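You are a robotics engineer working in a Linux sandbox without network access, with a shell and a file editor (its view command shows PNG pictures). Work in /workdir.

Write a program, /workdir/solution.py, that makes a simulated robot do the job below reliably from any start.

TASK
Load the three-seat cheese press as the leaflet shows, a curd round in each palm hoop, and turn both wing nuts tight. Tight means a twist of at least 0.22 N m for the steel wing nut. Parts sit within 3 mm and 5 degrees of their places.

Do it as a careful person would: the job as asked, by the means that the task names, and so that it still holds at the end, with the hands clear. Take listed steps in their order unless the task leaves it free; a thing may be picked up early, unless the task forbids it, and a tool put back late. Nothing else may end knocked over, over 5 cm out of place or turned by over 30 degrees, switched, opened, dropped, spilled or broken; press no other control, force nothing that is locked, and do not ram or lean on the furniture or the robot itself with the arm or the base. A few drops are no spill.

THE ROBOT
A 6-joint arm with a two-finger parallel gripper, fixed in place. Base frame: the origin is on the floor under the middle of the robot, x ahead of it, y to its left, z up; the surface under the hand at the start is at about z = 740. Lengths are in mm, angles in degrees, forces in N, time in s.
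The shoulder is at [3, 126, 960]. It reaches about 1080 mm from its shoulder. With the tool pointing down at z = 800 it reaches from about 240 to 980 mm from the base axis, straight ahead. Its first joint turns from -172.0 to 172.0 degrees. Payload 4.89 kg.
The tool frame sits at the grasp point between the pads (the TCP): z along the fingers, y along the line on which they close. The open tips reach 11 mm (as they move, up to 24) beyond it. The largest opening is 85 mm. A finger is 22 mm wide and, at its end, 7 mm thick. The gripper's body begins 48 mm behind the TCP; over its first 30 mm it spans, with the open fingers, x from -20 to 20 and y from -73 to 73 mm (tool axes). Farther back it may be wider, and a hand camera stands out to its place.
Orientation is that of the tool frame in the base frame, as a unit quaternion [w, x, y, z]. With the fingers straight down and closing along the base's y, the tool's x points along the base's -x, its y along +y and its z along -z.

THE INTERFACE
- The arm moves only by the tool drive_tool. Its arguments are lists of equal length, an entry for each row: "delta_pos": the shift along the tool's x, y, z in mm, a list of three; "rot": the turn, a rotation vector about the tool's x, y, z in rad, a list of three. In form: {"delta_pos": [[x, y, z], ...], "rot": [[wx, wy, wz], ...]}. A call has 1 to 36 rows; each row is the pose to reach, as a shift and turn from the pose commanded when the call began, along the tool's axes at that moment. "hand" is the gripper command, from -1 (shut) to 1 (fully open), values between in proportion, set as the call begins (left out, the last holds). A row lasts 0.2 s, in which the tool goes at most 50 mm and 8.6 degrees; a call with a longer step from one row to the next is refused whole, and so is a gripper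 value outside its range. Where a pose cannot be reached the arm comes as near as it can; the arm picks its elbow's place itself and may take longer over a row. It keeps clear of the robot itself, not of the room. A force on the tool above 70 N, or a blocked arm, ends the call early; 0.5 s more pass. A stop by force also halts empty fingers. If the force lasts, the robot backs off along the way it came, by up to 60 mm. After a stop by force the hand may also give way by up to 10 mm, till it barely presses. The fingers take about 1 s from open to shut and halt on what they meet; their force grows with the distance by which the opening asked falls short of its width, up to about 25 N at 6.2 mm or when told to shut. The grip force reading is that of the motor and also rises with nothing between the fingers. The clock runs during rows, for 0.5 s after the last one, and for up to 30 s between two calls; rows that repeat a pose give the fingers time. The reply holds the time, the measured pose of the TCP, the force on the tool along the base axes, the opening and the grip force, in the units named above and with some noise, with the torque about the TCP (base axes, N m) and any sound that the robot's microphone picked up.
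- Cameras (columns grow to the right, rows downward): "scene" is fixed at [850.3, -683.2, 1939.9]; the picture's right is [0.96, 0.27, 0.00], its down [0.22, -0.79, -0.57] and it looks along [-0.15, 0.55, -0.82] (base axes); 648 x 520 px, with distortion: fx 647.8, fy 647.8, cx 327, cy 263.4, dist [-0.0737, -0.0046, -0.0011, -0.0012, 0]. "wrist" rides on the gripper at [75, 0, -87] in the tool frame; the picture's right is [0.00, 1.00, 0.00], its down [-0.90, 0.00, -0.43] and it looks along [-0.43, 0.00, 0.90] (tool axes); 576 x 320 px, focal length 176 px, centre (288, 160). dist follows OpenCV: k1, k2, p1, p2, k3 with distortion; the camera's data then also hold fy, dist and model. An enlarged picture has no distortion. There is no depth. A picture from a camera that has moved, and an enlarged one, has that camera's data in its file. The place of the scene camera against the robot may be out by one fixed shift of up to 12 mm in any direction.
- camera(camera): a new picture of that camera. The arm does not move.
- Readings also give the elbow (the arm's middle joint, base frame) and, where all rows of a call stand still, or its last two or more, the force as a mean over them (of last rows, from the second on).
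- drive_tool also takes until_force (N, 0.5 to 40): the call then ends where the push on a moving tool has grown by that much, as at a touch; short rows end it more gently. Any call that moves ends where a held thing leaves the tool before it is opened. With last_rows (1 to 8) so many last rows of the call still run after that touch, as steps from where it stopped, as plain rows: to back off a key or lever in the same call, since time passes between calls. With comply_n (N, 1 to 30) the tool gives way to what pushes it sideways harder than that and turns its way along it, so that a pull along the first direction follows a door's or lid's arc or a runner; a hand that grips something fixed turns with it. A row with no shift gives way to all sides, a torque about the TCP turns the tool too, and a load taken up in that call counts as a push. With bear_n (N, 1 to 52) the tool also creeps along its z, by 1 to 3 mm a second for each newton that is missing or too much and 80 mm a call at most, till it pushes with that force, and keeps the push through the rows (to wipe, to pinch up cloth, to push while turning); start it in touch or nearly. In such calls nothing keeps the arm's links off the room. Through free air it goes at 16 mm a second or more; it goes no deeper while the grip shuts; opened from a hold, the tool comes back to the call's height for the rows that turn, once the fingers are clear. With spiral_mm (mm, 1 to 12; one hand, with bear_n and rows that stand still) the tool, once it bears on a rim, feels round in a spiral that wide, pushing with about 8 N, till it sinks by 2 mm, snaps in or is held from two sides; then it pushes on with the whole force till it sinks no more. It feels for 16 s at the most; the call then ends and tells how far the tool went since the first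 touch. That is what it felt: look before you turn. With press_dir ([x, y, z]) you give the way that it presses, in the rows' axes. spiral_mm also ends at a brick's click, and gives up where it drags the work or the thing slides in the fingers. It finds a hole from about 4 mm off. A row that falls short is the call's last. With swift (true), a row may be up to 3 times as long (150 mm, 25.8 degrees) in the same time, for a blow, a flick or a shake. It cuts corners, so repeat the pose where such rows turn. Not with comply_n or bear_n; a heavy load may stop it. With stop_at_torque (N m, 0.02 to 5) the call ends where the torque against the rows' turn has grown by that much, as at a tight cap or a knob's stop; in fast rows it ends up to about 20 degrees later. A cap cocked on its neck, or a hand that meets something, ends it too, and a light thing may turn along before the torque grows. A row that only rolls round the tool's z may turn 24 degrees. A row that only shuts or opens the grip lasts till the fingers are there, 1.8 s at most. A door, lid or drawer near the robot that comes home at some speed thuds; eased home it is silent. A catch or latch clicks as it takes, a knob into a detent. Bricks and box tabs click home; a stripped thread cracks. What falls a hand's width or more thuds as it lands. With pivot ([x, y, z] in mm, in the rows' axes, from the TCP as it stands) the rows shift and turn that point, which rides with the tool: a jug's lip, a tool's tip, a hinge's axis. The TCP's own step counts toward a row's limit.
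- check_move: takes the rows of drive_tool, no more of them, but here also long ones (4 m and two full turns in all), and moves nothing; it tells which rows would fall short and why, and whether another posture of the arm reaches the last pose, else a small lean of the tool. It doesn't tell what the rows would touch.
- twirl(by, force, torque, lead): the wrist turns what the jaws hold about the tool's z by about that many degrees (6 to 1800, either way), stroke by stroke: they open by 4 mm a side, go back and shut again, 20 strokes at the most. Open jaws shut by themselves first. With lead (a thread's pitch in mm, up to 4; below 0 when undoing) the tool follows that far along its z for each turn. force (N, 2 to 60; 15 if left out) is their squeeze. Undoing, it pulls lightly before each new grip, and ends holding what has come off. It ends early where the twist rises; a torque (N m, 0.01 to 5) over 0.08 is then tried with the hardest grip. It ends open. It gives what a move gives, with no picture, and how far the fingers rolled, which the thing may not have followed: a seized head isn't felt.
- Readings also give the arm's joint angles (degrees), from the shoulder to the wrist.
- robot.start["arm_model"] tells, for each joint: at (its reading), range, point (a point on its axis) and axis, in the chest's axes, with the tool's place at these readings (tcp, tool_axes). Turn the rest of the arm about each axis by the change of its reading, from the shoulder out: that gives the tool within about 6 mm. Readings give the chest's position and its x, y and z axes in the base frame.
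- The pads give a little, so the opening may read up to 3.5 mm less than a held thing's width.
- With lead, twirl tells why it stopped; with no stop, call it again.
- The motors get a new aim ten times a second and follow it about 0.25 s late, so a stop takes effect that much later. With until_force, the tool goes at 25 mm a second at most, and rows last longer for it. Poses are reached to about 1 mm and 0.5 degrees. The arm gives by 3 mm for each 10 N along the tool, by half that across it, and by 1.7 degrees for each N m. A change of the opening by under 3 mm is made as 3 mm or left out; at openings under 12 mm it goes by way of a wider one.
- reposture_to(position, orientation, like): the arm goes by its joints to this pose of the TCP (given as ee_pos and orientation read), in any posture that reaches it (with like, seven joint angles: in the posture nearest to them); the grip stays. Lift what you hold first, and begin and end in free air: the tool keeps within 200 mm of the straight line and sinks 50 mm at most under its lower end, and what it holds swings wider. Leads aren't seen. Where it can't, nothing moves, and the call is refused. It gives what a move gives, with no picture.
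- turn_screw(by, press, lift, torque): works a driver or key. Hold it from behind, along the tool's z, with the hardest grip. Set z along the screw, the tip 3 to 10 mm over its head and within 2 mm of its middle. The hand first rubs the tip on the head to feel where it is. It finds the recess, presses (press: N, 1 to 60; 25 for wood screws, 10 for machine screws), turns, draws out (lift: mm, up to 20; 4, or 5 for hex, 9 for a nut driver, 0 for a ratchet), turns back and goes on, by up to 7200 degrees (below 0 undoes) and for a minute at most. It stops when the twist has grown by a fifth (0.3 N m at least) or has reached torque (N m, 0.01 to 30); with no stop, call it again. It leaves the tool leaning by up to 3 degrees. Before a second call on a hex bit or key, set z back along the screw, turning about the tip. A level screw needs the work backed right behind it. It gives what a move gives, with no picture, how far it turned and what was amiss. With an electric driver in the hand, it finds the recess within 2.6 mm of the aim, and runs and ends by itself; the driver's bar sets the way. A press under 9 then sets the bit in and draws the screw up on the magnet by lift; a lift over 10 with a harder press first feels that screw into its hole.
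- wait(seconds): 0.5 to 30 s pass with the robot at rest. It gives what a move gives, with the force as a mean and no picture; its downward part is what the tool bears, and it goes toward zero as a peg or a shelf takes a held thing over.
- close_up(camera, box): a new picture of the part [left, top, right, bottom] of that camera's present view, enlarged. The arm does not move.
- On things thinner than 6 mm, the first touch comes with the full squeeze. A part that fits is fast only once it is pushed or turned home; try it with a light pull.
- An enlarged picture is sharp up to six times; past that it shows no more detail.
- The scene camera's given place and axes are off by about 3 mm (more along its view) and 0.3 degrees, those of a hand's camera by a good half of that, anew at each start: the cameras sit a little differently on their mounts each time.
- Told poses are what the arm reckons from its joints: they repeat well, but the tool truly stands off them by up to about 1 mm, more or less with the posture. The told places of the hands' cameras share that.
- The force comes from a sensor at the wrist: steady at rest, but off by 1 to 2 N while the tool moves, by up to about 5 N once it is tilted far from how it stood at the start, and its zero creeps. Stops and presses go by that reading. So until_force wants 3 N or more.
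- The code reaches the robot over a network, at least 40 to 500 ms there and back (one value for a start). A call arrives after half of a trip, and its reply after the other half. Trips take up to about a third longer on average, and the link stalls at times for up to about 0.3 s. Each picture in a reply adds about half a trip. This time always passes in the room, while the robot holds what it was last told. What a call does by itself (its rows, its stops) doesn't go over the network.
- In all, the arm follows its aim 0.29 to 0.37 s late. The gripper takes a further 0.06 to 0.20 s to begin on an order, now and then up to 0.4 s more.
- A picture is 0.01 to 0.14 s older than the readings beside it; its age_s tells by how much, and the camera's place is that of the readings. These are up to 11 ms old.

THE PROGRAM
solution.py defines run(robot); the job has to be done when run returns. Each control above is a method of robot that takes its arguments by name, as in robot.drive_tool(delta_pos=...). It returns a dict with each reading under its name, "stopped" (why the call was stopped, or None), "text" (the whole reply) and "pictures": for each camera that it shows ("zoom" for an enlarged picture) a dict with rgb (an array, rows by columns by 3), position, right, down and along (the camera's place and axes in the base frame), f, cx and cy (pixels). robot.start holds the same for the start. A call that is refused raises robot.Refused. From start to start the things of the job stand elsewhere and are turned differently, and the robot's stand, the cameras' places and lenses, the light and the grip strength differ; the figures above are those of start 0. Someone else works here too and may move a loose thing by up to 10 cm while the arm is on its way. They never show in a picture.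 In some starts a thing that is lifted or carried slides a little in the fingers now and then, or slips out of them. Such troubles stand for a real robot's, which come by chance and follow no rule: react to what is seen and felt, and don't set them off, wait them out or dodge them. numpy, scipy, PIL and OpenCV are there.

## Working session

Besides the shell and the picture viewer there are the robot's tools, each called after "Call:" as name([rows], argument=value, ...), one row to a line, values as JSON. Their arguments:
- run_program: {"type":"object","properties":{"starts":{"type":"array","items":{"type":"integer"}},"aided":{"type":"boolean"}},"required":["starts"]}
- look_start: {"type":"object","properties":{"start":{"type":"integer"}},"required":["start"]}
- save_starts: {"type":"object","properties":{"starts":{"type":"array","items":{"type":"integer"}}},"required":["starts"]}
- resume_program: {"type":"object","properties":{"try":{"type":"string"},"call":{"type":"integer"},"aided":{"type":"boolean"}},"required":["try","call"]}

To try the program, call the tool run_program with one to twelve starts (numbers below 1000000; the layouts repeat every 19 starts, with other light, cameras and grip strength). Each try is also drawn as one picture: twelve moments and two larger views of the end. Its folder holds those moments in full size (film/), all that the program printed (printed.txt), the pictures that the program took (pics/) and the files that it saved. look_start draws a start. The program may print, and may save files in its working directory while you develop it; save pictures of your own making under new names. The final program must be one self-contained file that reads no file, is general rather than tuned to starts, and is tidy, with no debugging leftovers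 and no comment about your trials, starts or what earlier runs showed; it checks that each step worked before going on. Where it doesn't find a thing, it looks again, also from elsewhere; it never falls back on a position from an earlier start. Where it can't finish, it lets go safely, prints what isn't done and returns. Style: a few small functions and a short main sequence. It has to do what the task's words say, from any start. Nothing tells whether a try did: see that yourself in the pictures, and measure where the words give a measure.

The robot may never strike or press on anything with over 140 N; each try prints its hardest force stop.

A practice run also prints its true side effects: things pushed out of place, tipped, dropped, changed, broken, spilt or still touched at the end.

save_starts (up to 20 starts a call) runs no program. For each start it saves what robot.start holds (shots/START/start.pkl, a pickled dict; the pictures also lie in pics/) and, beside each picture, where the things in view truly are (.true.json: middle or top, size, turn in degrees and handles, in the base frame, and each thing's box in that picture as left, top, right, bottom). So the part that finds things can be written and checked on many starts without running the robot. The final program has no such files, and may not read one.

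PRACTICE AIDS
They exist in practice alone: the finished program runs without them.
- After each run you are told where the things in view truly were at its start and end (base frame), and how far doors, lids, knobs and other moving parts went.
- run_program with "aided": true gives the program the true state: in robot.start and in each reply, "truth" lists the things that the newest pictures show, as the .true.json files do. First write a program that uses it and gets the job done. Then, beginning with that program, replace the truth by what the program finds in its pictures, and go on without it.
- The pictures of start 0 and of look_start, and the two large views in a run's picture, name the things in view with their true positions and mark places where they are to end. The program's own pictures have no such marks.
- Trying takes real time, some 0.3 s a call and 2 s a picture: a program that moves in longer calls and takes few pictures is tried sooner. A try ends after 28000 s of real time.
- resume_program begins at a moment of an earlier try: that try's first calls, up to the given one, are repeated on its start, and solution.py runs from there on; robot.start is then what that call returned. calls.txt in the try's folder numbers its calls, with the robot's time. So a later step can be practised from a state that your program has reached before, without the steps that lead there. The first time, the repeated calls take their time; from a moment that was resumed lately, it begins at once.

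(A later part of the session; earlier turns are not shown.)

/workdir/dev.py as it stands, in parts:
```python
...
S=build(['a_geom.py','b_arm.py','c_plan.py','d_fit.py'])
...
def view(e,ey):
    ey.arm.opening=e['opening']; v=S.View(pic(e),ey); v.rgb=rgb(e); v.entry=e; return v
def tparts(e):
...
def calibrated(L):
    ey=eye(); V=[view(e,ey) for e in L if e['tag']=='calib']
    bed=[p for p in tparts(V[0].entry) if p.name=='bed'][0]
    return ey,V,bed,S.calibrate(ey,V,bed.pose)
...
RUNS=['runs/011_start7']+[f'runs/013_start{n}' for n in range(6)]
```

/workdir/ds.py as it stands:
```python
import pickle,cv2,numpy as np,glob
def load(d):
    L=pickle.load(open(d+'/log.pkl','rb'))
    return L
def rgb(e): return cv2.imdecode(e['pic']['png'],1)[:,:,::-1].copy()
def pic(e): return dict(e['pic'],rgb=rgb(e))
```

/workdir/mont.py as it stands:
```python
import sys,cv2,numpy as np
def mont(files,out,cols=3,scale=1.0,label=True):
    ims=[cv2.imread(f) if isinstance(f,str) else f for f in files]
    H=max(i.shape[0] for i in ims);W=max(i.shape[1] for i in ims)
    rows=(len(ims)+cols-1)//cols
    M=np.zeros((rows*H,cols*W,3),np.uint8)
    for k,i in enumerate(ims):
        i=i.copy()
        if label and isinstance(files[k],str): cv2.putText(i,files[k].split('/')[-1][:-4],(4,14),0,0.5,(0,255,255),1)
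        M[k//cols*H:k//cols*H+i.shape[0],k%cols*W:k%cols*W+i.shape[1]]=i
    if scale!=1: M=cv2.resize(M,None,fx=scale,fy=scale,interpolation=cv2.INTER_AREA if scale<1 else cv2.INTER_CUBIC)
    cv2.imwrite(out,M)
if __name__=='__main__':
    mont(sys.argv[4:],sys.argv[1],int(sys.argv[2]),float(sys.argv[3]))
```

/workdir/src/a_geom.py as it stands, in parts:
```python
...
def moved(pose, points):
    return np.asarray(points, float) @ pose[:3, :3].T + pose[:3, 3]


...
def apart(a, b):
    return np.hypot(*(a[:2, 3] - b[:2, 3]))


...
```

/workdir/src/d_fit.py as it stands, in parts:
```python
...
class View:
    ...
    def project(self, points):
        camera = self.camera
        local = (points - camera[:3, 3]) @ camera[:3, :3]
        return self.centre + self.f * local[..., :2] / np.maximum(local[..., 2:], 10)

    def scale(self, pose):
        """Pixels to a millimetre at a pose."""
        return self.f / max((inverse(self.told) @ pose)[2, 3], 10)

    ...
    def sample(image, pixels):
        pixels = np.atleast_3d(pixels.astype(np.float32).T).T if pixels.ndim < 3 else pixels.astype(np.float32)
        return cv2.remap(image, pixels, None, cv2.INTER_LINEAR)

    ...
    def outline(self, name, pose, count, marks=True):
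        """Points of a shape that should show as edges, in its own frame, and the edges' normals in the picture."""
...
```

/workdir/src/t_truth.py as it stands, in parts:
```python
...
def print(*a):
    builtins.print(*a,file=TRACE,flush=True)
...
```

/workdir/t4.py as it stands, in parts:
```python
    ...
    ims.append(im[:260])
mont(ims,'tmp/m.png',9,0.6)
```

Call:
run_program(starts=[6,8,9,10,12,13,17,18,19,24,43,51], aided=true)

```text
start 6: the program ran to its end; ended at 45 s after 32 calls; force stops 0; side effects: none; picture: runs/016_start6/film.png
truly, at the start (base frame, mm): three-seat press bed middle [393.0, -240.0, 805.0], turned -149.0 degrees; plaited palm hoop middle [712.0, -429.0, 762.0], turned 139.0 degrees; fresh curd round middle [312.0, 95.0, 755.0], turned -28.0 degrees; beech follower middle [587.0, -520.0, 758.0], turned -153.0 degrees; plaited palm hoop middle [407.0, -464.0, 762.0], turned -135.0 degrees; fresh curd round middle [643.0, 31.0, 765.0], turned 39.0 degrees; beech follower middle [485.0, -563.0, 758.0], turned -1.0 degrees; plaited palm hoop middle [580.0, -603.0, 762.0], turned 5.0 degrees; fresh curd round middle [682.0, -204.0, 755.0], turned -93.0 degrees; beech follower middle [565.0, -411.0, 758.0], turned -85.0 degrees; dark press beam middle [610.0, -189.0, 750.0], turned -92.0 degrees; brass collar middle [399.0, 96.0, 746.0], turned 143.0 degrees; brass collar middle [542.0, -58.0, 746.0], turned -105.0 degrees; steel wing nut middle [541.0, 319.0, 747.0], turned -153.0 degrees; steel wing nut middle [431.0, -47.0, 747.0], turned -117.0 degrees
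truly, at the end (base frame, mm): three-seat press bed middle [393.0, -240.0, 805.0], turned -149.0 degrees; plaited palm hoop middle [712.0, -429.0, 762.0], turned 139.0 degrees; fresh curd round middle [312.0, 95.0, 755.0], turned -28.0 degrees; beech follower middle [587.0, -520.0, 758.0], turned -153.0 degrees; plaited palm hoop middle [407.0, -464.0, 762.0], turned -135.0 degrees; fresh curd round middle [643.0, 31.0, 765.0], turned 39.0 degrees; plaited palm hoop middle [580.0, -603.0, 762.0], turned 5.0 degrees; fresh curd round middle [682.0, -204.0, 755.0], turned -93.0 degrees; beech follower middle [565.0, -411.0, 758.0], turned -85.0 degrees; dark press beam middle [610.0, -189.0, 750.0], turned -92.0 degrees; brass collar middle [399.0, 96.0, 746.0], turned 143.0 degrees; brass collar middle [542.0, -58.0, 746.0], turned -105.0 degrees; steel wing nut middle [541.0, 319.0, 747.0], turned -153.0 degrees; steel wing nut middle [431.0, -47.0, 747.0], turned -117.0 degrees; white draining board middle [583.0, 98.0, 745.0], turned -60.0 degrees; press leaflet middle [827.0, -143.0, 873.0], turned -90.0 degrees

start 8: the program ran to its end; ended at 40 s after 30 calls; force stops 0; side effects: none; picture: runs/016_start8/film.png
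truly, at the start (base frame, mm): three-seat press bed middle [235.0, 518.0, 805.0], turned 0.0 degrees; plaited palm hoop middle [556.0, 459.0, 762.0], turned 5.0 degrees; fresh curd round middle [20.0, 572.0, 755.0], turned 79.0 degrees; beech follower middle [539.0, 581.0, 758.0], turned -93.0 degrees; plaited palm hoop middle [333.0, 681.0, 762.0], turned -96.0 degrees; fresh curd round middle [12.0, 267.0, 755.0], turned 66.0 degrees; beech follower middle [768.0, 600.0, 758.0], turned -99.0 degrees; plaited palm hoop middle [663.0, 617.0, 762.0], turned 82.0 degrees; fresh curd round middle [46.0, 788.0, 755.0], turned -17.0 degrees; beech follower middle [738.0, 493.0, 758.0], turned -19.0 degrees; dark press beam middle [250.0, 605.0, 750.0], turned 0.0 degrees; brass collar middle [98.0, 324.0, 746.0], turned 127.0 degrees; brass collar middle [344.0, 414.0, 746.0], turned -33.0 degrees; steel wing nut middle [-212.0, 363.0, 747.0], turned 173.0 degrees; steel wing nut middle [12.0, 391.0, 747.0], turned -175.0 degrees
truly, at the end (base frame, mm): three-seat press bed middle [235.0, 518.0, 805.0], turned 0.0 degrees; plaited palm hoop middle [556.0, 459.0, 762.0], turned 5.0 degrees; fresh curd round middle [20.0, 572.0, 755.0], turned 79.0 degrees; beech follower middle [539.0, 581.0, 758.0], turned -93.0 degrees; plaited palm hoop middle [333.0, 681.0, 762.0], turned -96.0 degrees; fresh curd round middle [12.0, 267.0, 755.0], turned 66.0 degrees; beech follower middle [768.0, 600.0, 758.0], turned -99.0 degrees; fresh curd round middle [46.0, 788.0, 755.0], turned -17.0 degrees; beech follower middle [738.0, 493.0, 758.0], turned -19.0 degrees; dark press beam middle [250.0, 605.0, 750.0], turned 0.0 degrees; brass collar middle [98.0, 324.0, 746.0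], turned 127.0 degrees; brass collar middle [344.0, 414.0, 746.0], turned -33.0 degrees; steel wing nut middle [-212.0, 363.0, 747.0], turned 173.0 degrees; steel wing nut middle [12.0, 391.0, 747.0], turned -175.0 degrees; white draining board middle [-50.0, 485.0, 745.0], turned 0.0 degrees; press leaflet middle [312.0, 846.0, 873.0], turned -6.0 degrees

start 9: the program ran to its end; ended at 39 s after 26 calls; force stops 0; side effects: none; picture: runs/016_start9/film.png
truly, at the start (base frame, mm): three-seat press bed middle [629.0, 30.0, 805.0], turned 37.0 degrees; plaited palm hoop middle [520.0, 147.0, 762.0], turned -114.0 degrees; fresh curd round middle [433.0, 365.0, 762.0], turned -89.0 degrees; beech follower middle [888.0, 91.0, 758.0], turned 169.0 degrees; plaited palm hoop middle [1034.0, 25.0, 762.0], turned 157.0 degrees; fresh curd round middle [417.0, 195.0, 755.0], turned 96.0 degrees; beech follower middle [1040.0, -110.0, 758.0], turned 26.0 degrees; plaited palm hoop middle [790.0, -209.0, 762.0], turned -26.0 degrees; fresh curd round middle [439.0, 480.0, 755.0], turned -44.0 degrees; beech follower middle [816.0, 32.0, 758.0], turned -57.0 degrees; dark press beam middle [761.0, 293.0, 750.0], turned -37.0 degrees; brass collar middle [666.0, 564.0, 746.0], turned -41.0 degrees; brass collar middle [275.0, 342.0, 746.0], turned -116.0 degrees; steel wing nut middle [594.0, 493.0, 747.0], turned 69.0 degrees; steel wing nut middle [374.0, 265.0, 747.0], turned 156.0 degrees
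truly, at the end (base frame, mm): three-seat press bed middle [629.0, 30.0, 805.0], turned 37.0 degrees; plaited palm hoop middle [520.0, 147.0, 762.0], turned -114.0 degrees; fresh curd round middle [433.0, 365.0, 762.0], turned -89.0 degrees; beech follower middle [888.0, 91.0, 758.0], turned 169.0 degrees; plaited palm hoop middle [1034.0, 25.0, 762.0], turned 157.0 degrees; fresh curd round middle [417.0, 195.0, 755.0], turned 96.0 degrees; beech follower middle [1040.0, -110.0, 758.0], turned 26.0 degrees; fresh curd round middle [439.0, 480.0, 755.0], turned -44.0 degrees; beech follower middle [816.0, 32.0, 758.0], turned -57.0 degrees; dark press beam middle [761.0, 293.0, 750.0], turned -37.0 degrees; brass collar middle [666.0, 564.0, 746.0], turned -41.0 degrees; brass collar middle [275.0, 342.0, 746.0], turned -116.0 degrees; steel wing nut middle [594.0, 493.0, 747.0], turned 69.0 degrees; steel wing nut middle [374.0, 265.0, 747.0], turned 156.0 degrees; white draining board middle [541.0, 316.0, 745.0], turned -31.0 degrees

start 10: the program ran to its end; ended at 38 s after 30 calls; force stops 0; side effects: none; picture: runs/016_start10/film.png
truly, at the start (base frame, mm): three-seat press bed middle [456.0, 153.0, 805.0], turned -130.0 degrees; plaited palm hoop middle [957.0, 122.0, 762.0], turned -115.0 degrees; fresh curd round middle [259.0, 282.0, 755.0], turned 78.0 degrees; beech follower middle [687.0, -69.0, 758.0], turned -76.0 degrees; plaited palm hoop middle [859.0, -220.0, 762.0], turned -28.0 degrees; fresh curd round middle [401.0, 284.0, 762.0], turned -67.0 degrees; beech follower middle [615.0, 56.0, 758.0], turned -118.0 degrees; plaited palm hoop middle [1016.0, 4.0, 762.0], turned -67.0 degrees; fresh curd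 round middle [227.0, 458.0, 755.0], turned 136.0 degrees; beech follower middle [882.0, -69.0, 758.0], turned 129.0 degrees; dark press beam middle [730.0, 174.0, 750.0], turned -50.0 degrees; brass collar middle [702.0, 296.0, 746.0], turned -62.0 degrees; brass collar middle [526.0, 381.0, 746.0], turned 11.0 degrees; steel wing nut middle [428.0, 533.0, 747.0], turned 21.0 degrees; steel wing nut middle [486.0, 433.0, 747.0], turned 125.0 degrees; press leaflet middle [751.0, 479.0, 873.0], turned -43.0 degrees
truly, at the end (base frame, mm): three-seat press bed middle [456.0, 153.0, 805.0], turned -130.0 degrees; plaited palm hoop middle [957.0, 122.0, 762.0], turned -115.0 degrees; fresh curd round middle [259.0, 282.0, 755.0], turned 78.0 degrees; beech follower middle [687.0, -69.0, 758.0], turned -76.0 degrees; plaited palm hoop middle [859.0, -220.0, 762.0], turned -28.0 degrees; fresh curd round middle [401.0, 284.0, 762.0], turned -67.0 degrees; beech follower middle [615.0, 56.0, 758.0], turned -118.0 degrees; plaited palm hoop middle [1016.0, 4.0, 762.0], turned -67.0 degrees; fresh curd round middle [227.0, 458.0, 755.0], turned 136.0 degrees; beech follower middle [882.0, -69.0, 758.0], turned 129.0 degrees; dark press beam middle [730.0, 174.0, 750.0], turned -50.0 degrees; brass collar middle [702.0, 296.0, 746.0], turned -62.0 degrees; brass collar middle [526.0, 381.0, 746.0], turned 11.0 degrees; steel wing nut middle [428.0, 533.0, 747.0], turned 21.0 degrees; steel wing nut middle [486.0, 433.0, 747.0], turned 125.0 degrees; white draining board middle [378.0, 378.0, 745.0], turned -45.0 degrees

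start 12: the program ran to its end; ended at 45 s after 30 calls; force stops 0; side effects: none; picture: runs/016_start12/film.png
truly, at the start (base frame, mm): three-seat press bed middle [493.0, 169.0, 805.0], turned 134.0 degrees; plaited palm hoop middle [681.0, 182.0, 762.0], turned -49.0 degrees; fresh curd round middle [228.0, 557.0, 755.0], turned 12.0 degrees; beech follower middle [699.0, -217.0, 758.0], turned -91.0 degrees; plaited palm hoop middle [923.0, -160.0, 762.0], turned 128.0 degrees; fresh curd round middle [376.0, 581.0, 755.0], turned 109.0 degrees; beech follower middle [837.0, 172.0, 758.0], turned 8.0 degrees; plaited palm hoop middle [947.0, -13.0, 762.0], turned 127.0 degrees; fresh curd round middle [216.0, 269.0, 755.0], turned 36.0 degrees; beech follower middle [710.0, 56.0, 758.0], turned -60.0 degrees; dark press beam middle [552.0, 440.0, 750.0], turned -47.0 degrees; brass collar middle [669.0, 282.0, 746.0], turned 111.0 degrees; brass collar middle [507.0, 386.0, 746.0], turned -53.0 degrees; steel wing nut middle [592.0, 252.0, 747.0], turned -161.0 degrees; steel wing nut middle [411.0, 480.0, 747.0], turned 151.0 degrees
truly, at the end (base frame, mm): three-seat press bed middle [493.0, 169.0, 805.0], turned 134.0 degrees; plaited palm hoop middle [681.0, 182.0, 762.0], turned -49.0 degrees; fresh curd round middle [228.0, 557.0, 755.0], turned 12.0 degrees; beech follower middle [699.0, -217.0, 758.0], turned -91.0 degrees; plaited palm hoop middle [923.0, -160.0, 762.0], turned 128.0 degrees; fresh curd round middle [376.0, 581.0, 755.0], turned 109.0 degrees; beech follower middle [837.0, 172.0, 758.0], turned 8.0 degrees; plaited palm hoop middle [947.0, -13.0, 762.0], turned 127.0 degrees; fresh curd round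 middle [216.0, 269.0, 755.0], turned 36.0 degrees; beech follower middle [710.0, 56.0, 758.0], turned -60.0 degrees; dark press beam middle [552.0, 440.0, 750.0], turned -47.0 degrees; brass collar middle [669.0, 282.0, 746.0], turned 111.0 degrees; brass collar middle [507.0, 386.0, 746.0], turned -53.0 degrees; steel wing nut middle [592.0, 252.0, 747.0], turned -161.0 degrees; steel wing nut middle [411.0, 480.0, 747.0], turned 151.0 degrees; white draining board middle [343.0, 414.0, 745.0], turned -45.0 degrees

start 13: the program ran to its end; ended at 40 s after 30 calls; force stops 0; side effects: none; picture: runs/016_start13/film.png
truly, at the start (base frame, mm): three-seat press bed middle [414.0, -222.0, 805.0], turned 2.0 degrees; plaited palm hoop middle [542.0, -460.0, 762.0], turned -16.0 degrees; fresh curd round middle [389.0, 72.0, 755.0], turned -178.0 degrees; beech follower middle [434.0, -642.0, 758.0], turned 157.0 degrees; plaited palm hoop middle [412.0, -399.0, 762.0], turned -54.0 degrees; fresh curd round middle [670.0, -48.0, 755.0], turned 73.0 degrees; beech follower middle [636.0, -585.0, 758.0], turned -7.0 degrees; plaited palm hoop middle [676.0, -321.0, 762.0], turned -179.0 degrees; fresh curd round middle [559.0, 61.0, 765.0], turned 2.0 degrees; beech follower middle [696.0, -498.0, 758.0], turned 146.0 degrees; dark press beam middle [602.0, -170.0, 750.0], turned -89.0 degrees; brass collar middle [712.0, 123.0, 746.0], turned -96.0 degrees; brass collar middle [547.0, -101.0, 746.0], turned 90.0 degrees; steel wing nut middle [666.0, 258.0, 747.0], turned 17.0 degrees; steel wing nut middle [610.0, 184.0, 747.0], turned 13.0 degrees
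truly, at the end (base frame, mm): three-seat press bed middle [414.0, -222.0, 805.0], turned 2.0 degrees; plaited palm hoop middle [542.0, -460.0, 762.0], turned -16.0 degrees; fresh curd round middle [389.0, 72.0, 755.0], turned -178.0 degrees; beech follower middle [434.0, -642.0, 758.0], turned 157.0 degrees; plaited palm hoop middle [412.0, -399.0, 762.0], turned -54.0 degrees; fresh curd round middle [670.0, -48.0, 755.0], turned 73.0 degrees; beech follower middle [636.0, -585.0, 758.0], turned -7.0 degrees; plaited palm hoop middle [676.0, -321.0, 762.0], turned -179.0 degrees; fresh curd round middle [559.0, 61.0, 765.0], turned 2.0 degrees; beech follower middle [696.0, -498.0, 758.0], turned 146.0 degrees; dark press beam middle [602.0, -170.0, 750.0], turned -89.0 degrees; brass collar middle [712.0, 123.0, 746.0], turned -96.0 degrees; brass collar middle [547.0, -101.0, 746.0], turned 90.0 degrees; steel wing nut middle [666.0, 258.0, 747.0], turned 17.0 degrees; steel wing nut middle [610.0, 184.0, 747.0], turned 13.0 degrees; white draining board middle [522.0, 55.0, 745.0], turned -91.0 degrees

start 17: the program ran to its end; ended at 41 s after 32 calls; force stops 0; side effects: none; picture: runs/016_start17/film.png
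truly, at the start (base frame, mm): three-seat press bed middle [503.0, -201.0, 805.0], turned -96.0 degrees; plaited palm hoop middle [539.0, -413.0, 762.0], turned -97.0 degrees; fresh curd round middle [387.0, 128.0, 755.0], turned 97.0 degrees; beech follower middle [307.0, -341.0, 758.0], turned 59.0 degrees; plaited palm hoop middle [655.0, -537.0, 762.0], turned -93.0 degrees; fresh curd round middle [603.0, 0.0, 755.0], turned 91.0 degrees; beech follower middle [256.0, -468.0, 758.0], turned 167.0 degrees; plaited palm hoop middle [447.0, -549.0, 762.0], turned -29.0 degrees; fresh curd round middle [437.0, 291.0, 755.0], turned -136.0 degrees; beech follower middle [349.0, -195.0, 758.0], turned 17.0 degrees; dark press beam middle [653.0, -239.0, 750.0], turned 100.0 degrees; brass collar middle [603.0, 73.0, 746.0], turned 2.0 degrees; brass collar middle [618.0, 130.0, 746.0], turned 135.0 degrees; steel wing nut middle [694.0, 45.0, 747.0], turned -98.0 degrees; steel wing nut middle [653.0, 226.0, 747.0], turned -39.0 degrees
truly, at the end (base frame, mm): three-seat press bed middle [503.0, -201.0, 805.0], turned -96.0 degrees; plaited palm hoop middle [539.0, -413.0, 762.0], turned -97.0 degrees; fresh curd round middle [387.0, 128.0, 755.0], turned 97.0 degrees; beech follower middle [307.0, -341.0, 758.0], turned 59.0 degrees; plaited palm hoop middle [655.0, -537.0, 762.0], turned -93.0 degrees; fresh curd round middle [603.0, 0.0, 755.0], turned 91.0 degrees; beech follower middle [256.0, -468.0, 758.0], turned 167.0 degrees; plaited palm hoop middle [447.0, -549.0, 762.0], turned -29.0 degrees; beech follower middle [349.0, -195.0, 758.0], turned 17.0 degrees; dark press beam middle [653.0, -239.0, 750.0], turned 100.0 degrees; brass collar middle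 [603.0, 73.0, 746.0], turned 2.0 degrees; brass collar middle [618.0, 130.0, 746.0], turned 135.0 degrees; steel wing nut middle [694.0, 45.0, 747.0], turned -98.0 degrees; steel wing nut middle [653.0, 226.0, 747.0], turned -39.0 degrees; white draining board middle [485.0, 100.0, 745.0], turned -90.0 degrees; press leaflet middle [858.0, -274.0, 873.0], turned -81.0 degrees

start 18: the program ran to its end; ended at 39 s after 32 calls; force stops 0; side effects: none; picture: runs/016_start18/film.png
truly, at the start (base frame, mm): three-seat press bed middle [250.0, 437.0, 805.0], turned 19.0 degrees; plaited palm hoop middle [348.0, 697.0, 762.0], turned -14.0 degrees; fresh curd round middle [-6.0, 324.0, 755.0], turned -152.0 degrees; beech follower middle [520.0, 517.0, 758.0], turned -1.0 degrees; plaited palm hoop middle [598.0, 650.0, 762.0], turned 2.0 degrees; fresh curd round middle [2.0, 579.0, 755.0], turned 119.0 degrees; beech follower middle [498.0, 642.0, 758.0], turned 124.0 degrees; plaited palm hoop middle [564.0, 343.0, 762.0], turned -142.0 degrees; fresh curd round middle [-228.0, 671.0, 755.0], turned -99.0 degrees; beech follower middle [614.0, 524.0, 758.0], turned 169.0 degrees; dark press beam middle [224.0, 602.0, 750.0], turned 1.0 degrees; brass collar middle [-244.0, 473.0, 746.0], turned -102.0 degrees; brass collar middle [57.0, 695.0, 746.0], turned -117.0 degrees; steel wing nut middle [-96.0, 296.0, 747.0], turned -22.0 degrees; steel wing nut middle [-109.0, 617.0, 747.0], turned 12.0 degrees
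truly, at the end (base frame, mm): three-seat press bed middle [250.0, 437.0, 805.0], turned 19.0 degrees; plaited palm hoop middle [348.0, 697.0, 762.0], turned -14.0 degrees; fresh curd round middle [-6.0, 324.0, 755.0], turned -152.0 degrees; beech follower middle [520.0, 517.0, 758.0], turned -1.0 degrees; plaited palm hoop middle [598.0, 650.0, 762.0], turned 2.0 degrees; fresh curd round middle [2.0, 579.0, 755.0], turned 119.0 degrees; beech follower middle [498.0, 642.0, 758.0], turned 124.0 degrees; plaited palm hoop middle [564.0, 343.0, 762.0], turned -142.0 degrees; fresh curd round middle [-228.0, 671.0, 755.0], turned -99.0 degrees; beech follower middle [614.0, 524.0, 758.0], turned 169.0 degrees; dark press beam middle [224.0, 602.0, 750.0], turned 1.0 degrees; brass collar middle [-244.0, 473.0, 746.0], turned -102.0 degrees; brass collar middle [57.0, 695.0, 746.0], turned -117.0 degrees; steel wing nut middle [-96.0, 296.0, 747.0], turned -22.0 degrees; steel wing nut middle [-109.0, 617.0, 747.0], turned 12.0 degrees; white draining board middle [-100.0, 485.0, 745.0], turned 0.0 degrees

start 19: the program ran to its end; ended at 46 s after 30 calls; force stops 0; side effects: none; picture: runs/016_start19/film.png
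truly, at the start (base frame, mm): three-seat press bed middle [564.0, 65.0, 805.0], turned -155.0 degrees; plaited palm hoop middle [720.0, 293.0, 762.0], turned 138.0 degrees; fresh curd round middle [264.0, 280.0, 755.0], turned 142.0 degrees; beech follower middle [912.0, -205.0, 758.0], turned 68.0 degrees; plaited palm hoop middle [853.0, 167.0, 762.0], turned -34.0 degrees; fresh curd round middle [535.0, 536.0, 755.0], turned -145.0 degrees; beech follower middle [827.0, -118.0, 758.0], turned 99.0 degrees; plaited palm hoop middle [775.0, 50.0, 762.0], turned 120.0 degrees; fresh curd round middle [405.0, 143.0, 755.0], turned 108.0 degrees; beech follower middle [972.0, -44.0, 758.0], turned -36.0 degrees; dark press beam middle [669.0, 253.0, 750.0], turned -45.0 degrees; brass collar middle [541.0, 286.0, 746.0], turned -31.0 degrees; brass collar middle [517.0, 220.0, 746.0], turned 95.0 degrees; steel wing nut middle [209.0, 465.0, 747.0], turned 142.0 degrees; steel wing nut middle [498.0, 417.0, 747.0], turned -166.0 degrees
truly, at the end (base frame, mm): three-seat press bed middle [564.0, 65.0, 805.0], turned -155.0 degrees; plaited palm hoop middle [720.0, 293.0, 762.0], turned 138.0 degrees; fresh curd round middle [264.0, 280.0, 755.0], turned 142.0 degrees; plaited palm hoop middle [853.0, 167.0, 762.0], turned -34.0 degrees; fresh curd round middle [535.0, 536.0, 755.0], turned -145.0 degrees; plaited palm hoop middle [775.0, 50.0, 762.0], turned 120.0 degrees; fresh curd round middle [405.0, 143.0, 755.0], turned 108.0 degrees; beech follower middle [972.0, -44.0, 758.0], turned -36.0 degrees; dark press beam middle [669.0, 253.0, 750.0], turned -45.0 degrees; brass collar middle [541.0, 286.0, 746.0], turned -31.0 degrees; brass collar middle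 [517.0, 220.0, 746.0], turned 95.0 degrees; steel wing nut middle [209.0, 465.0, 747.0], turned 142.0 degrees; steel wing nut middle [498.0, 417.0, 747.0], turned -166.0 degrees; white draining board middle [378.0, 378.0, 745.0], turned -45.0 degrees; press leaflet middle [832.0, 416.0, 873.0], turned -49.0 degrees

start 24: the program ran to its end; ended at 43 s after 30 calls; force stops 0; side effects: none; picture: runs/016_start24/film.png
truly, at the start (base frame, mm): three-seat press bed middle [376.0, -288.0, 805.0], turned -172.0 degrees; plaited palm hoop middle [587.0, -595.0, 762.0], turned 3.0 degrees; fresh curd round middle [603.0, 207.0, 755.0], turned -162.0 degrees; beech follower middle [459.0, -413.0, 758.0], turned -17.0 degrees; plaited palm hoop middle [609.0, -472.0, 762.0], turned -149.0 degrees; fresh curd round middle [320.0, -164.0, 755.0], turned -77.0 degrees; beech follower middle [773.0, -542.0, 758.0], turned 179.0 degrees; plaited palm hoop middle [489.0, -670.0, 762.0], turned 75.0 degrees; fresh curd round middle [377.0, 103.0, 755.0], turned 139.0 degrees; beech follower middle [381.0, -582.0, 758.0], turned 135.0 degrees; dark press beam middle [593.0, -237.0, 750.0], turned -99.0 degrees; brass collar middle [589.0, 55.0, 746.0], turned 83.0 degrees; brass collar middle [690.0, 145.0, 746.0], turned -158.0 degrees; steel wing nut middle [414.0, -122.0, 747.0], turned 91.0 degrees; steel wing nut middle [505.0, -164.0, 747.0], turned -74.0 degrees; white draining board middle [485.0, 50.0, 745.0], turned -90.0 degrees
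truly, at the end (base frame, mm): three-seat press bed middle [376.0, -288.0, 805.0], turned -172.0 degrees; plaited palm hoop middle [587.0, -595.0, 762.0], turned 3.0 degrees; beech follower middle [459.0, -413.0, 758.0], turned -17.0 degrees; plaited palm hoop middle [609.0, -472.0, 762.0], turned -149.0 degrees; fresh curd round middle [320.0, -164.0, 755.0], turned -77.0 degrees; beech follower middle [773.0, -542.0, 758.0], turned 179.0 degrees; plaited palm hoop middle [489.0, -670.0, 762.0], turned 75.0 degrees; fresh curd round middle [377.0, 103.0, 755.0], turned 139.0 degrees; beech follower middle [381.0, -582.0, 758.0], turned 135.0 degrees; dark press beam middle [593.0, -237.0, 750.0], turned -99.0 degrees; brass collar middle [589.0, 55.0, 746.0], turned 83.0 degrees; brass collar middle [690.0, 145.0, 746.0], turned -158.0 degrees; steel wing nut middle [414.0, -122.0, 747.0], turned 91.0 degrees; steel wing nut middle [505.0, -164.0, 747.0], turned -74.0 degrees; white draining board middle [485.0, 50.0, 745.0], turned -90.0 degrees

start 43: the program ran to its end; ended at 43 s after 26 calls; force stops 0; side effects: none; picture: runs/016_start43/film.png
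truly, at the start (base frame, mm): three-seat press bed middle [376.0, -288.0, 805.0], turned -172.0 degrees; plaited palm hoop middle [587.0, -595.0, 762.0], turned 3.0 degrees; fresh curd round middle [603.0, 206.0, 755.0], turned -162.0 degrees; beech follower middle [458.0, -413.0, 758.0], turned -17.0 degrees; plaited palm hoop middle [609.0, -472.0, 762.0], turned -149.0 degrees; fresh curd round middle [320.0, -164.0, 755.0], turned -77.0 degrees; beech follower middle [772.0, -542.0, 758.0], turned 179.0 degrees; plaited palm hoop middle [489.0, -670.0, 762.0], turned 75.0 degrees; fresh curd round middle [377.0, 103.0, 755.0], turned 139.0 degrees; beech follower middle [381.0, -582.0, 758.0], turned 135.0 degrees; dark press beam middle [593.0, -237.0, 750.0], turned -99.0 degrees; brass collar middle [589.0, 54.0, 746.0], turned 83.0 degrees; brass collar middle [690.0, 145.0, 746.0], turned -158.0 degrees; steel wing nut middle [414.0, -122.0, 747.0], turned 90.0 degrees; steel wing nut middle [505.0, -164.0, 747.0], turned -74.0 degrees
truly, at the end (base frame, mm): three-seat press bed middle [376.0, -288.0, 805.0], turned -172.0 degrees; plaited palm hoop middle [587.0, -595.0, 762.0], turned 3.0 degrees; beech follower middle [458.0, -413.0, 758.0], turned -17.0 degrees; plaited palm hoop middle [609.0, -472.0, 762.0], turned -149.0 degrees; fresh curd round middle [320.0, -164.0, 755.0], turned -77.0 degrees; beech follower middle [772.0, -542.0, 758.0], turned 179.0 degrees; plaited palm hoop middle [489.0, -670.0, 762.0], turned 75.0 degrees; fresh curd round middle [377.0, 103.0, 755.0], turned 139.0 degrees; beech follower middle [381.0, -582.0, 758.0], turned 135.0 degrees; dark press beam middle [593.0, -237.0, 750.0], turned -99.0 degrees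; brass collar middle [589.0, 54.0, 746.0], turned 83.0 degrees; brass collar middle [690.0, 145.0, 746.0], turned -158.0 degrees; steel wing nut middle [414.0, -122.0, 747.0], turned 90.0 degrees; steel wing nut middle [505.0, -164.0, 747.0], turned -74.0 degrees; white draining board middle [485.0, 50.0, 745.0], turned -90.0 degrees

start 51: the program ran to its end; ended at 58 s after 32 calls; force stops 0; side effects: none; picture: runs/016_start51/film.png
truly, at the start (base frame, mm): three-seat press bed middle [414.0, -222.0, 805.0], turned 2.0 degrees; plaited palm hoop middle [542.0, -460.0, 762.0], turned -16.0 degrees; fresh curd round middle [389.0, 72.0, 755.0], turned -178.0 degrees; beech follower middle [434.0, -642.0, 758.0], turned 157.0 degrees; plaited palm hoop middle [411.0, -399.0, 762.0], turned -54.0 degrees; fresh curd round middle [670.0, -49.0, 755.0], turned 73.0 degrees; beech follower middle [635.0, -585.0, 758.0], turned -7.0 degrees; plaited palm hoop middle [676.0, -322.0, 762.0], turned -179.0 degrees; fresh curd round middle [559.0, 61.0, 765.0], turned 2.0 degrees; beech follower middle [696.0, -498.0, 758.0], turned 146.0 degrees; dark press beam middle [602.0, -170.0, 750.0], turned -89.0 degrees; brass collar middle [712.0, 123.0, 746.0], turned -96.0 degrees; brass collar middle [547.0, -101.0, 746.0], turned 90.0 degrees; steel wing nut middle [666.0, 258.0, 747.0], turned 17.0 degrees; steel wing nut middle [610.0, 184.0, 747.0], turned 13.0 degrees
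truly, at the end (base frame, mm): three-seat press bed middle [414.0, -222.0, 805.0], turned 2.0 degrees; plaited palm hoop middle [542.0, -460.0, 762.0], turned -16.0 degrees; fresh curd round middle [389.0, 72.0, 755.0], turned -178.0 degrees; beech follower middle [434.0, -642.0, 758.0], turned 157.0 degrees; plaited palm hoop middle [411.0, -399.0, 762.0], turned -54.0 degrees; fresh curd round middle [670.0, -49.0, 755.0], turned 73.0 degrees; beech follower middle [635.0, -585.0, 758.0], turned -7.0 degrees; plaited palm hoop middle [676.0, -322.0, 762.0], turned -179.0 degrees; fresh curd round middle [559.0, 61.0, 765.0], turned 2.0 degrees; beech follower middle [696.0, -498.0, 758.0], turned 146.0 degrees; dark press beam middle [602.0, -170.0, 750.0], turned -89.0 degrees; brass collar middle [712.0, 123.0, 746.0], turned -96.0 degrees; brass collar middle [547.0, -101.0, 746.0], turned 90.0 degrees; steel wing nut middle [666.0, 258.0, 747.0], turned 17.0 degrees; steel wing nut middle [610.0, 184.0, 747.0], turned 13.0 degrees; white draining board middle [522.0, 55.0, 745.0], turned -91.0 degrees
```

```bash
cd /workdir; cat >> dev.py <<'E'
SURV=[f'runs/016_start{n}' for n in (6,8,9,10,12,13,17,18,19,24,43,51)]
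def alltruth(L,tags=('survey','calib','scene')):
    out=[]
    for e in L:
        if e['tag'] in tags:
            for p in tparts(e):
                if not any(q.name==p.name and S.apart(q.middle,p.middle)<12 for q in out): out.append(p)
    return out
E
cat > t5.py <<'E'
from dev import *
def mosaic(V,table,cell=2.5,z=12):
    low=np.maximum(table.min(0)-150,-1100); high=np.minimum(table.max(0)+150,1200)
    g=np.stack(np.meshgrid(np.arange(low[0],high[0],cell),np.arange(low[1],high[1],cell),indexing='ij'),-1)
    P=np.dstack([g,np.full(g.shape[:2],740+z)])
    tot=0;W=0
    for v in V:
        px=v.project(P); w=v.sample(v.open,px)*np.exp(-((g-v.told[:2,3])**2).sum(2)/90**2/2)+0
        tot=tot+v.sample(v.image,px)*w[...,None]; W=W+w
    return tot/np.maximum(W,1e-300)[...,None],W>0,low
ims=[]
for r in SURV:
    L=load(r); ey,V,bed,pose=calibrated(L)
    V=[view(e,ey) for e in L if e['tag']=='survey']; table=L[-1]['table'][:,0]
    M,ok,low=mosaic(V,table)
    im=np.clip(np.exp(np.dstack([M[...,1]+M[...,2],M[...,2],M[...,0]+M[...,2]]))-10,0,255).astype(np.uint8)
    px=lambda q:np.int32((np.array(q)-low)/2.5)[...,::-1].copy()
    cv2.polylines(im,[px(table)],True,(0,255,255),1)
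    for k,v in enumerate(V): cv2.putText(im,str(k),px(v.told[:2,3]),0,.6,(0,0,255),2)
    ims.append(im[::-1,::-1].copy())
mont(ims,'tmp/m.png',4,0.62)
E
python3 t5.py
```

```text
(no output)
```

View /workdir/tmp/m.png

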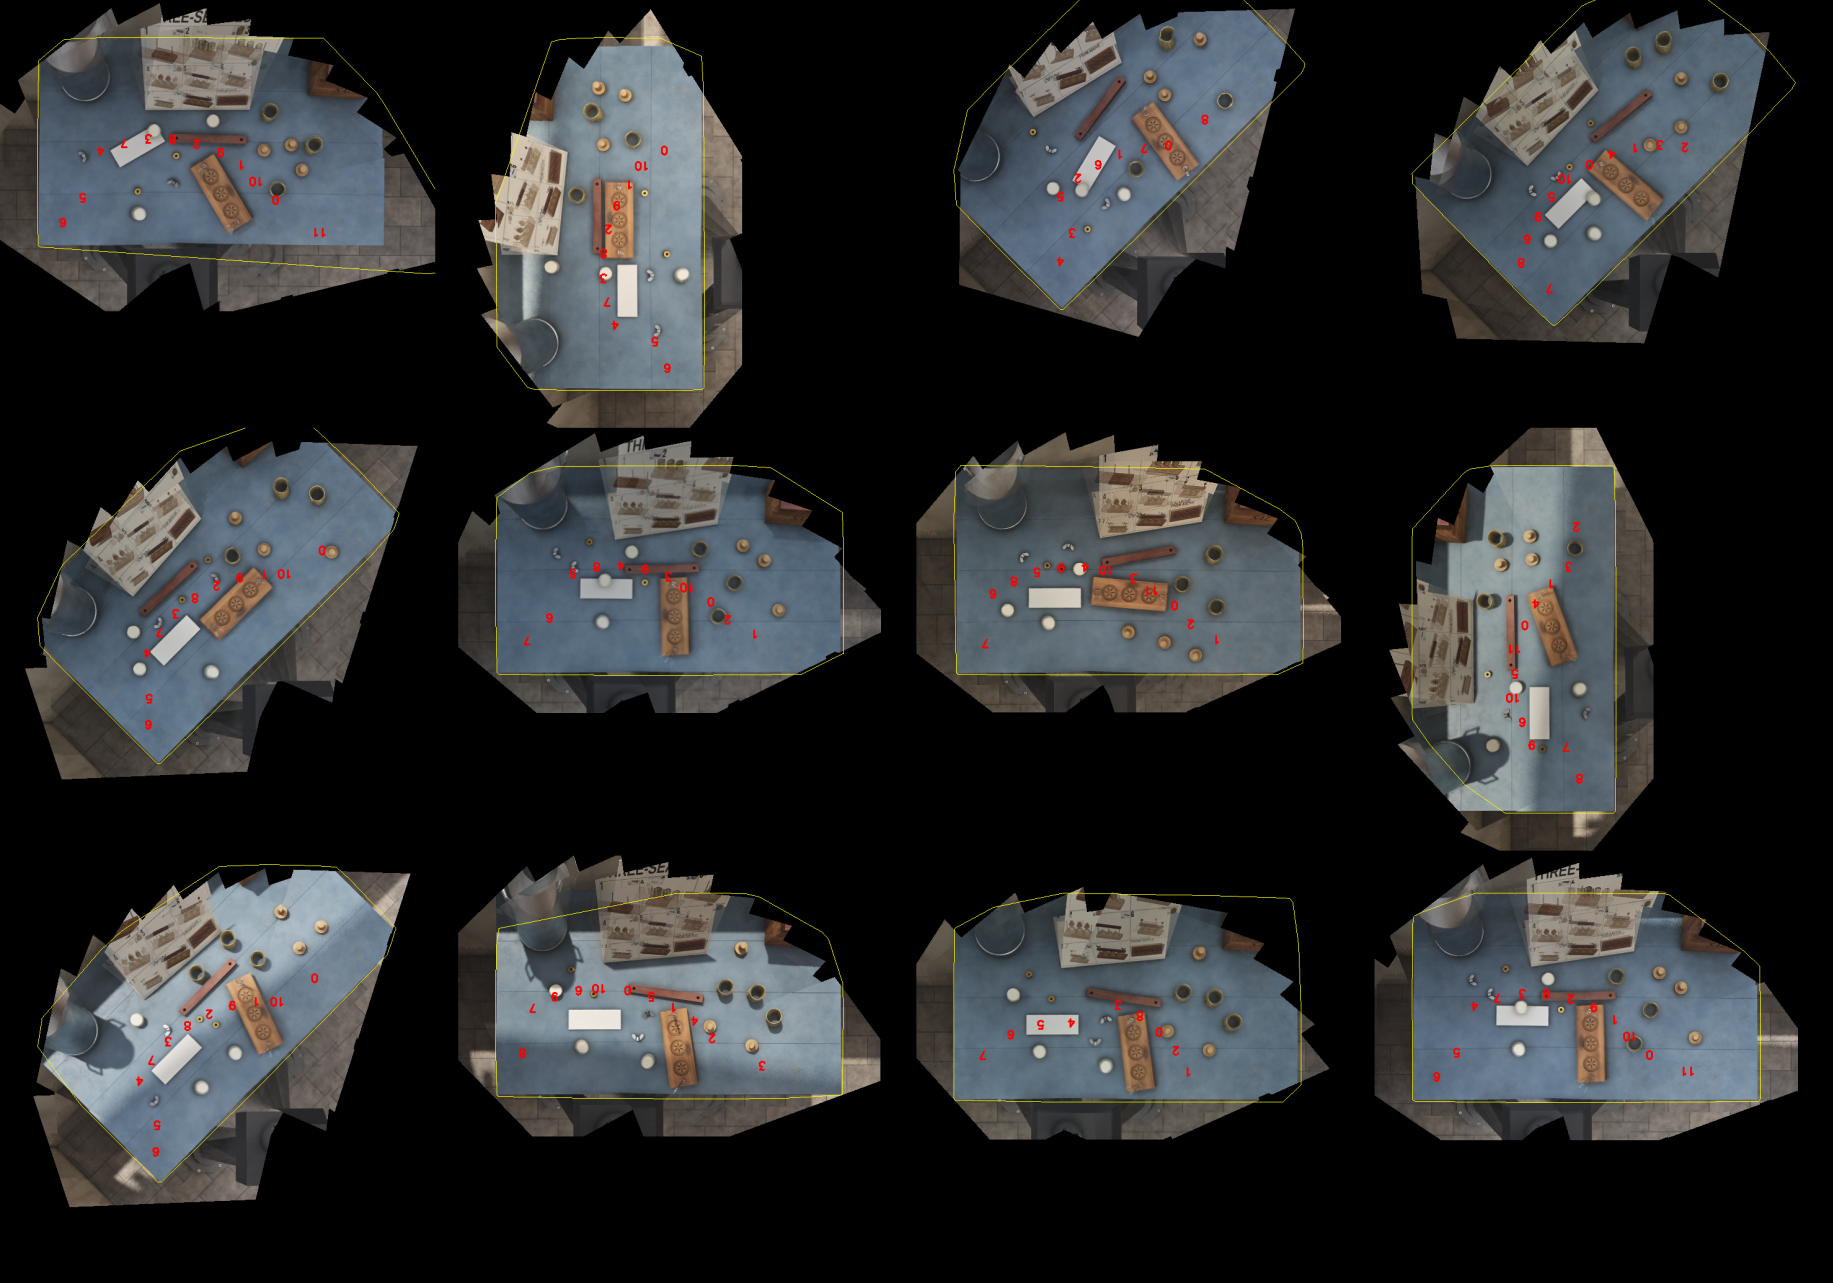

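```bash
cd /workdir; cat > t6.py <<'E'
from dev import *
res={}
for r in SURV+RUNS:
    L=load(r); ey,V,bed,pose=calibrated(L)
    V=[view(e,ey) for e in L if e['tag']=='survey']; T=alltruth(L)
    allp=np.vstack([v.image[v.open>0][::7] for v in V]); blue=allp[:,1]-allp[:,0]
    g=np.median(allp[blue>0.5*np.percentile(blue,90)],0)
    row={}
    for p in T:
        v=min(V,key=lambda v:S.apart(v.told,p.pose))
        P,N=v.outline(p.name,p.pose,80,False); px=v.project(S.moved(p.pose,P))
        sgn=np.sign(((px-px.mean(0))*N).sum(1).mean())
        c=v.sample(v.image,px-sgn*N*2.5*v.scale(p.pose))[0]
        row.setdefault(p.name,[]).append(np.median(c,0)-g)
    print(r[-7:],len(T),sgn,g,' '.join(f"{k[:4]} {np.mean(x,0)[:2]}" for k,x in sorted(row.items())))
    for k,x in row.items(): res.setdefault(k,[]).extend(x)
for k,x in res.items(): print(k,np.mean(x,0),np.std(x,0),np.min(x,0),np.max(x,0))
E
python3 t6.py
```

```text
_start6 16 1.0 [-0.15  0.14  4.72] beam [ 0.45 -0.2 ] bed [ 0.39 -0.31] boar [ 0.15 -0.14] coll [ 0.3  -0.55] curd [ 0.17 -0.19] foll [ 0.35 -0.38] hoop [ 0.24 -0.38] nut [ 0.12 -0.09]
_start8 16 1.0 [-0.11  0.06  4.99] beam [ 0.42 -0.17] bed [ 0.38 -0.34] boar [ 0.14 -0.1 ] coll [ 0.23 -0.49] curd [ 0.15 -0.15] foll [ 0.3  -0.35] hoop [ 0.22 -0.34] nut [ 0.12 -0.08]
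_start9 16 1.0 [-0.15  0.14  4.77] beam [ 0.4  -0.15] bed [ 0.41 -0.35] boar [ 0.15 -0.14] coll [ 0.3  -0.57] curd [ 0.17 -0.18] foll [ 0.34 -0.38] hoop [ 0.19 -0.28] nut [ 0.12 -0.09]
start10 16 1.0 [-0.15  0.12  4.66] beam [ 0.45 -0.18] bed [ 0.42 -0.36] boar [ 0.14 -0.13] coll [ 0.35 -0.56] curd [ 0.16 -0.18] foll [ 0.33 -0.37] hoop [ 0.24 -0.37] nut [ 0.13 -0.1 ]
start12 16 1.0 [-0.16  0.13  4.8 ] beam [ 0.47 -0.18] bed [ 0.41 -0.34] boar [ 0.15 -0.14] coll [ 0.37 -0.55] curd [ 0.17 -0.18] foll [ 0.35 -0.38] hoop [ 0.22 -0.31] nut [ 0.14 -0.1 ]
start13 16 1.0 [-0.17  0.14  4.71] beam [ 0.43 -0.18] bed [ 0.4  -0.33] boar [ 0.15 -0.13] coll [ 0.32 -0.54] curd [ 0.17 -0.18] foll [ 0.32 -0.35] hoop [ 0.22 -0.34] nut [ 0.13 -0.1 ]
start17 16 1.0 [-0.11  0.06  4.74] beam [ 0.49 -0.2 ] bed [ 0.42 -0.35] boar [ 0.13 -0.11] coll [ 0.35 -0.55] curd [ 0.15 -0.18] foll [ 0.35 -0.38] hoop [ 0.26 -0.41] nut [ 0.14 -0.12]
start18 16 1.0 [-0.12  0.07  4.65] beam [ 0.45 -0.22] bed [ 0.39 -0.35] boar [ 0.14 -0.12] coll [ 0.28 -0.43] curd [ 0.16 -0.17] foll [ 0.27 -0.35] hoop [ 0.22 -0.36] nut [ 0.14 -0.12]
start19 16 1.0 [-0.13  0.11  4.88] beam [ 0.4  -0.19] bed [ 0.38 -0.33] boar [ 0.14 -0.12] coll [ 0.27 -0.53] curd [ 0.15 -0.16] foll [ 0.26 -0.29] hoop [ 0.22 -0.34] nut [ 0.12 -0.1 ]
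start24 16 1.0 [-0.11  0.07  4.88] beam [ 0.47 -0.2 ] bed [ 0.37 -0.33] boar [ 0.12 -0.1 ] coll [ 0.34 -0.5 ] curd [ 0.15 -0.15] foll [ 0.27 -0.33] hoop [ 0.21 -0.34] nut [ 0.12 -0.09]
start43 16 1.0 [-0.16  0.1   4.74] beam [ 0.44 -0.19] bed [ 0.4  -0.32] boar [ 0.14 -0.12] coll [ 0.35 -0.52] curd [ 0.16 -0.17] foll [ 0.34 -0.36] hoop [ 0.24 -0.36] nut [ 0.13 -0.11]
start51 16 1.0 [-0.15  0.13  4.83] beam [ 0.42 -0.19] bed [ 0.41 -0.33] boar [ 0.14 -0.13] coll [ 0.31 -0.53] curd [ 0.16 -0.19] foll [ 0.34 -0.37] hoop [ 0.22 -0.35] nut [ 0.13 -0.1 ]
_start7 21 1.0 [-0.1   0.06  4.69] beam [ 0.42 -0.15] bed [ 0.42 -0.35] boar [ 0.14 -0.12] coll [ 0.31 -0.51] curd [ 0.22 -0.22] foll [ 0.34 -0.35] hoop [ 0.34 -0.37] nut [ 0.13 -0.1 ]
_start0 33 1.0 [-0.16  0.15  4.74] beam [ 0.44 -0.29] bed [ 0.41 -0.35] boar [ 0.15 -0.14] coll [ 0.27 -0.37] curd [ 0.26 -0.26] foll [ 0.33 -0.33] hoop [ 0.34 -0.4 ] nut [ 0.14 -0.11]
_start1 16 1.0 [-0.14  0.14  4.92] beam [ 0.43 -0.16] bed [ 0.42 -0.38] boar [ 0.15 -0.13] coll [ 0.32 -0.53] curd [ 0.17 -0.18] foll [ 0.32 -0.37] hoop [ 0.22 -0.36] nut [ 0.13 -0.1 ]
_start2 16 1.0 [-0.15  0.15  4.8 ] beam [ 0.45 -0.15] bed [ 0.43 -0.38] boar [ 0.15 -0.14] coll [ 0.36 -0.55] curd [ 0.17 -0.19] foll [ 0.34 -0.37] hoop [ 0.24 -0.38] nut [ 0.12 -0.09]
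_start3 16 1.0 [-0.19  0.14  4.84] beam [ 0.47 -0.18] bed [ 0.43 -0.39] boar [ 0.16 -0.14] coll [ 0.36 -0.54] curd [ 0.18 -0.19] foll [ 0.35 -0.37] hoop [ 0.24 -0.38] nut [ 0.13 -0.11]
_start4 19 1.0 [-0.17  0.17  4.77] beam [ 0.43 -0.15] bed [ 0.41 -0.35] boar [ 0.15 -0.12] coll [ 0.33 -0.55] curd [ 0.16 -0.17] foll [ 0.32 -0.34] hoop [ 0.28 -0.34] nut [ 0.12 -0.09]
_start5 26 1.0 [-0.13  0.1   4.8 ] beam [ 0.41 -0.29] bed [ 0.38 -0.34] boar [ 0.14 -0.11] coll [ 0.26 -0.37] curd [ 0.15 -0.15] foll [ 0.36 -0.38] hoop [ 0.32 -0.38] nut [ 0.11 -0.09]
bed [ 0.4  -0.35  0.01] [0.02 0.02 0.04] [ 0.37 -0.39 -0.05] [ 0.43 -0.31  0.09]
hoop [ 0.26 -0.36 -0.16] [0.08 0.05 1.  ] [ 0.15 -0.43 -4.8 ] [ 0.46 -0.13  0.43]
curd [ 0.18 -0.19  0.37] [0.07 0.06 0.2 ] [ 0.02 -0.43 -0.3 ] [ 0.45 -0.02  0.8 ]
follower [ 0.33 -0.36  0.06] [0.06 0.05 0.16] [ 0.03 -0.43 -0.55] [ 0.45 -0.02  0.5 ]
beam [ 0.44 -0.2  -0.35] [0.03 0.06 0.21] [ 0.39 -0.4  -0.6 ] [ 0.49 -0.15  0.08]
collar [ 0.31 -0.5   0.08] [0.08 0.12 0.24] [ 0.02 -0.62 -0.53] [ 0.43 -0.02  0.61]
nut [ 0.13 -0.1   0.2 ] [0.05 0.04 0.21] [ 0.   -0.33 -0.29] [ 0.42 -0.    0.63]
board [ 0.14 -0.13  0.54] [0.01 0.01 0.06] [ 0.12 -0.14  0.44] [ 0.16 -0.1   0.67]
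```

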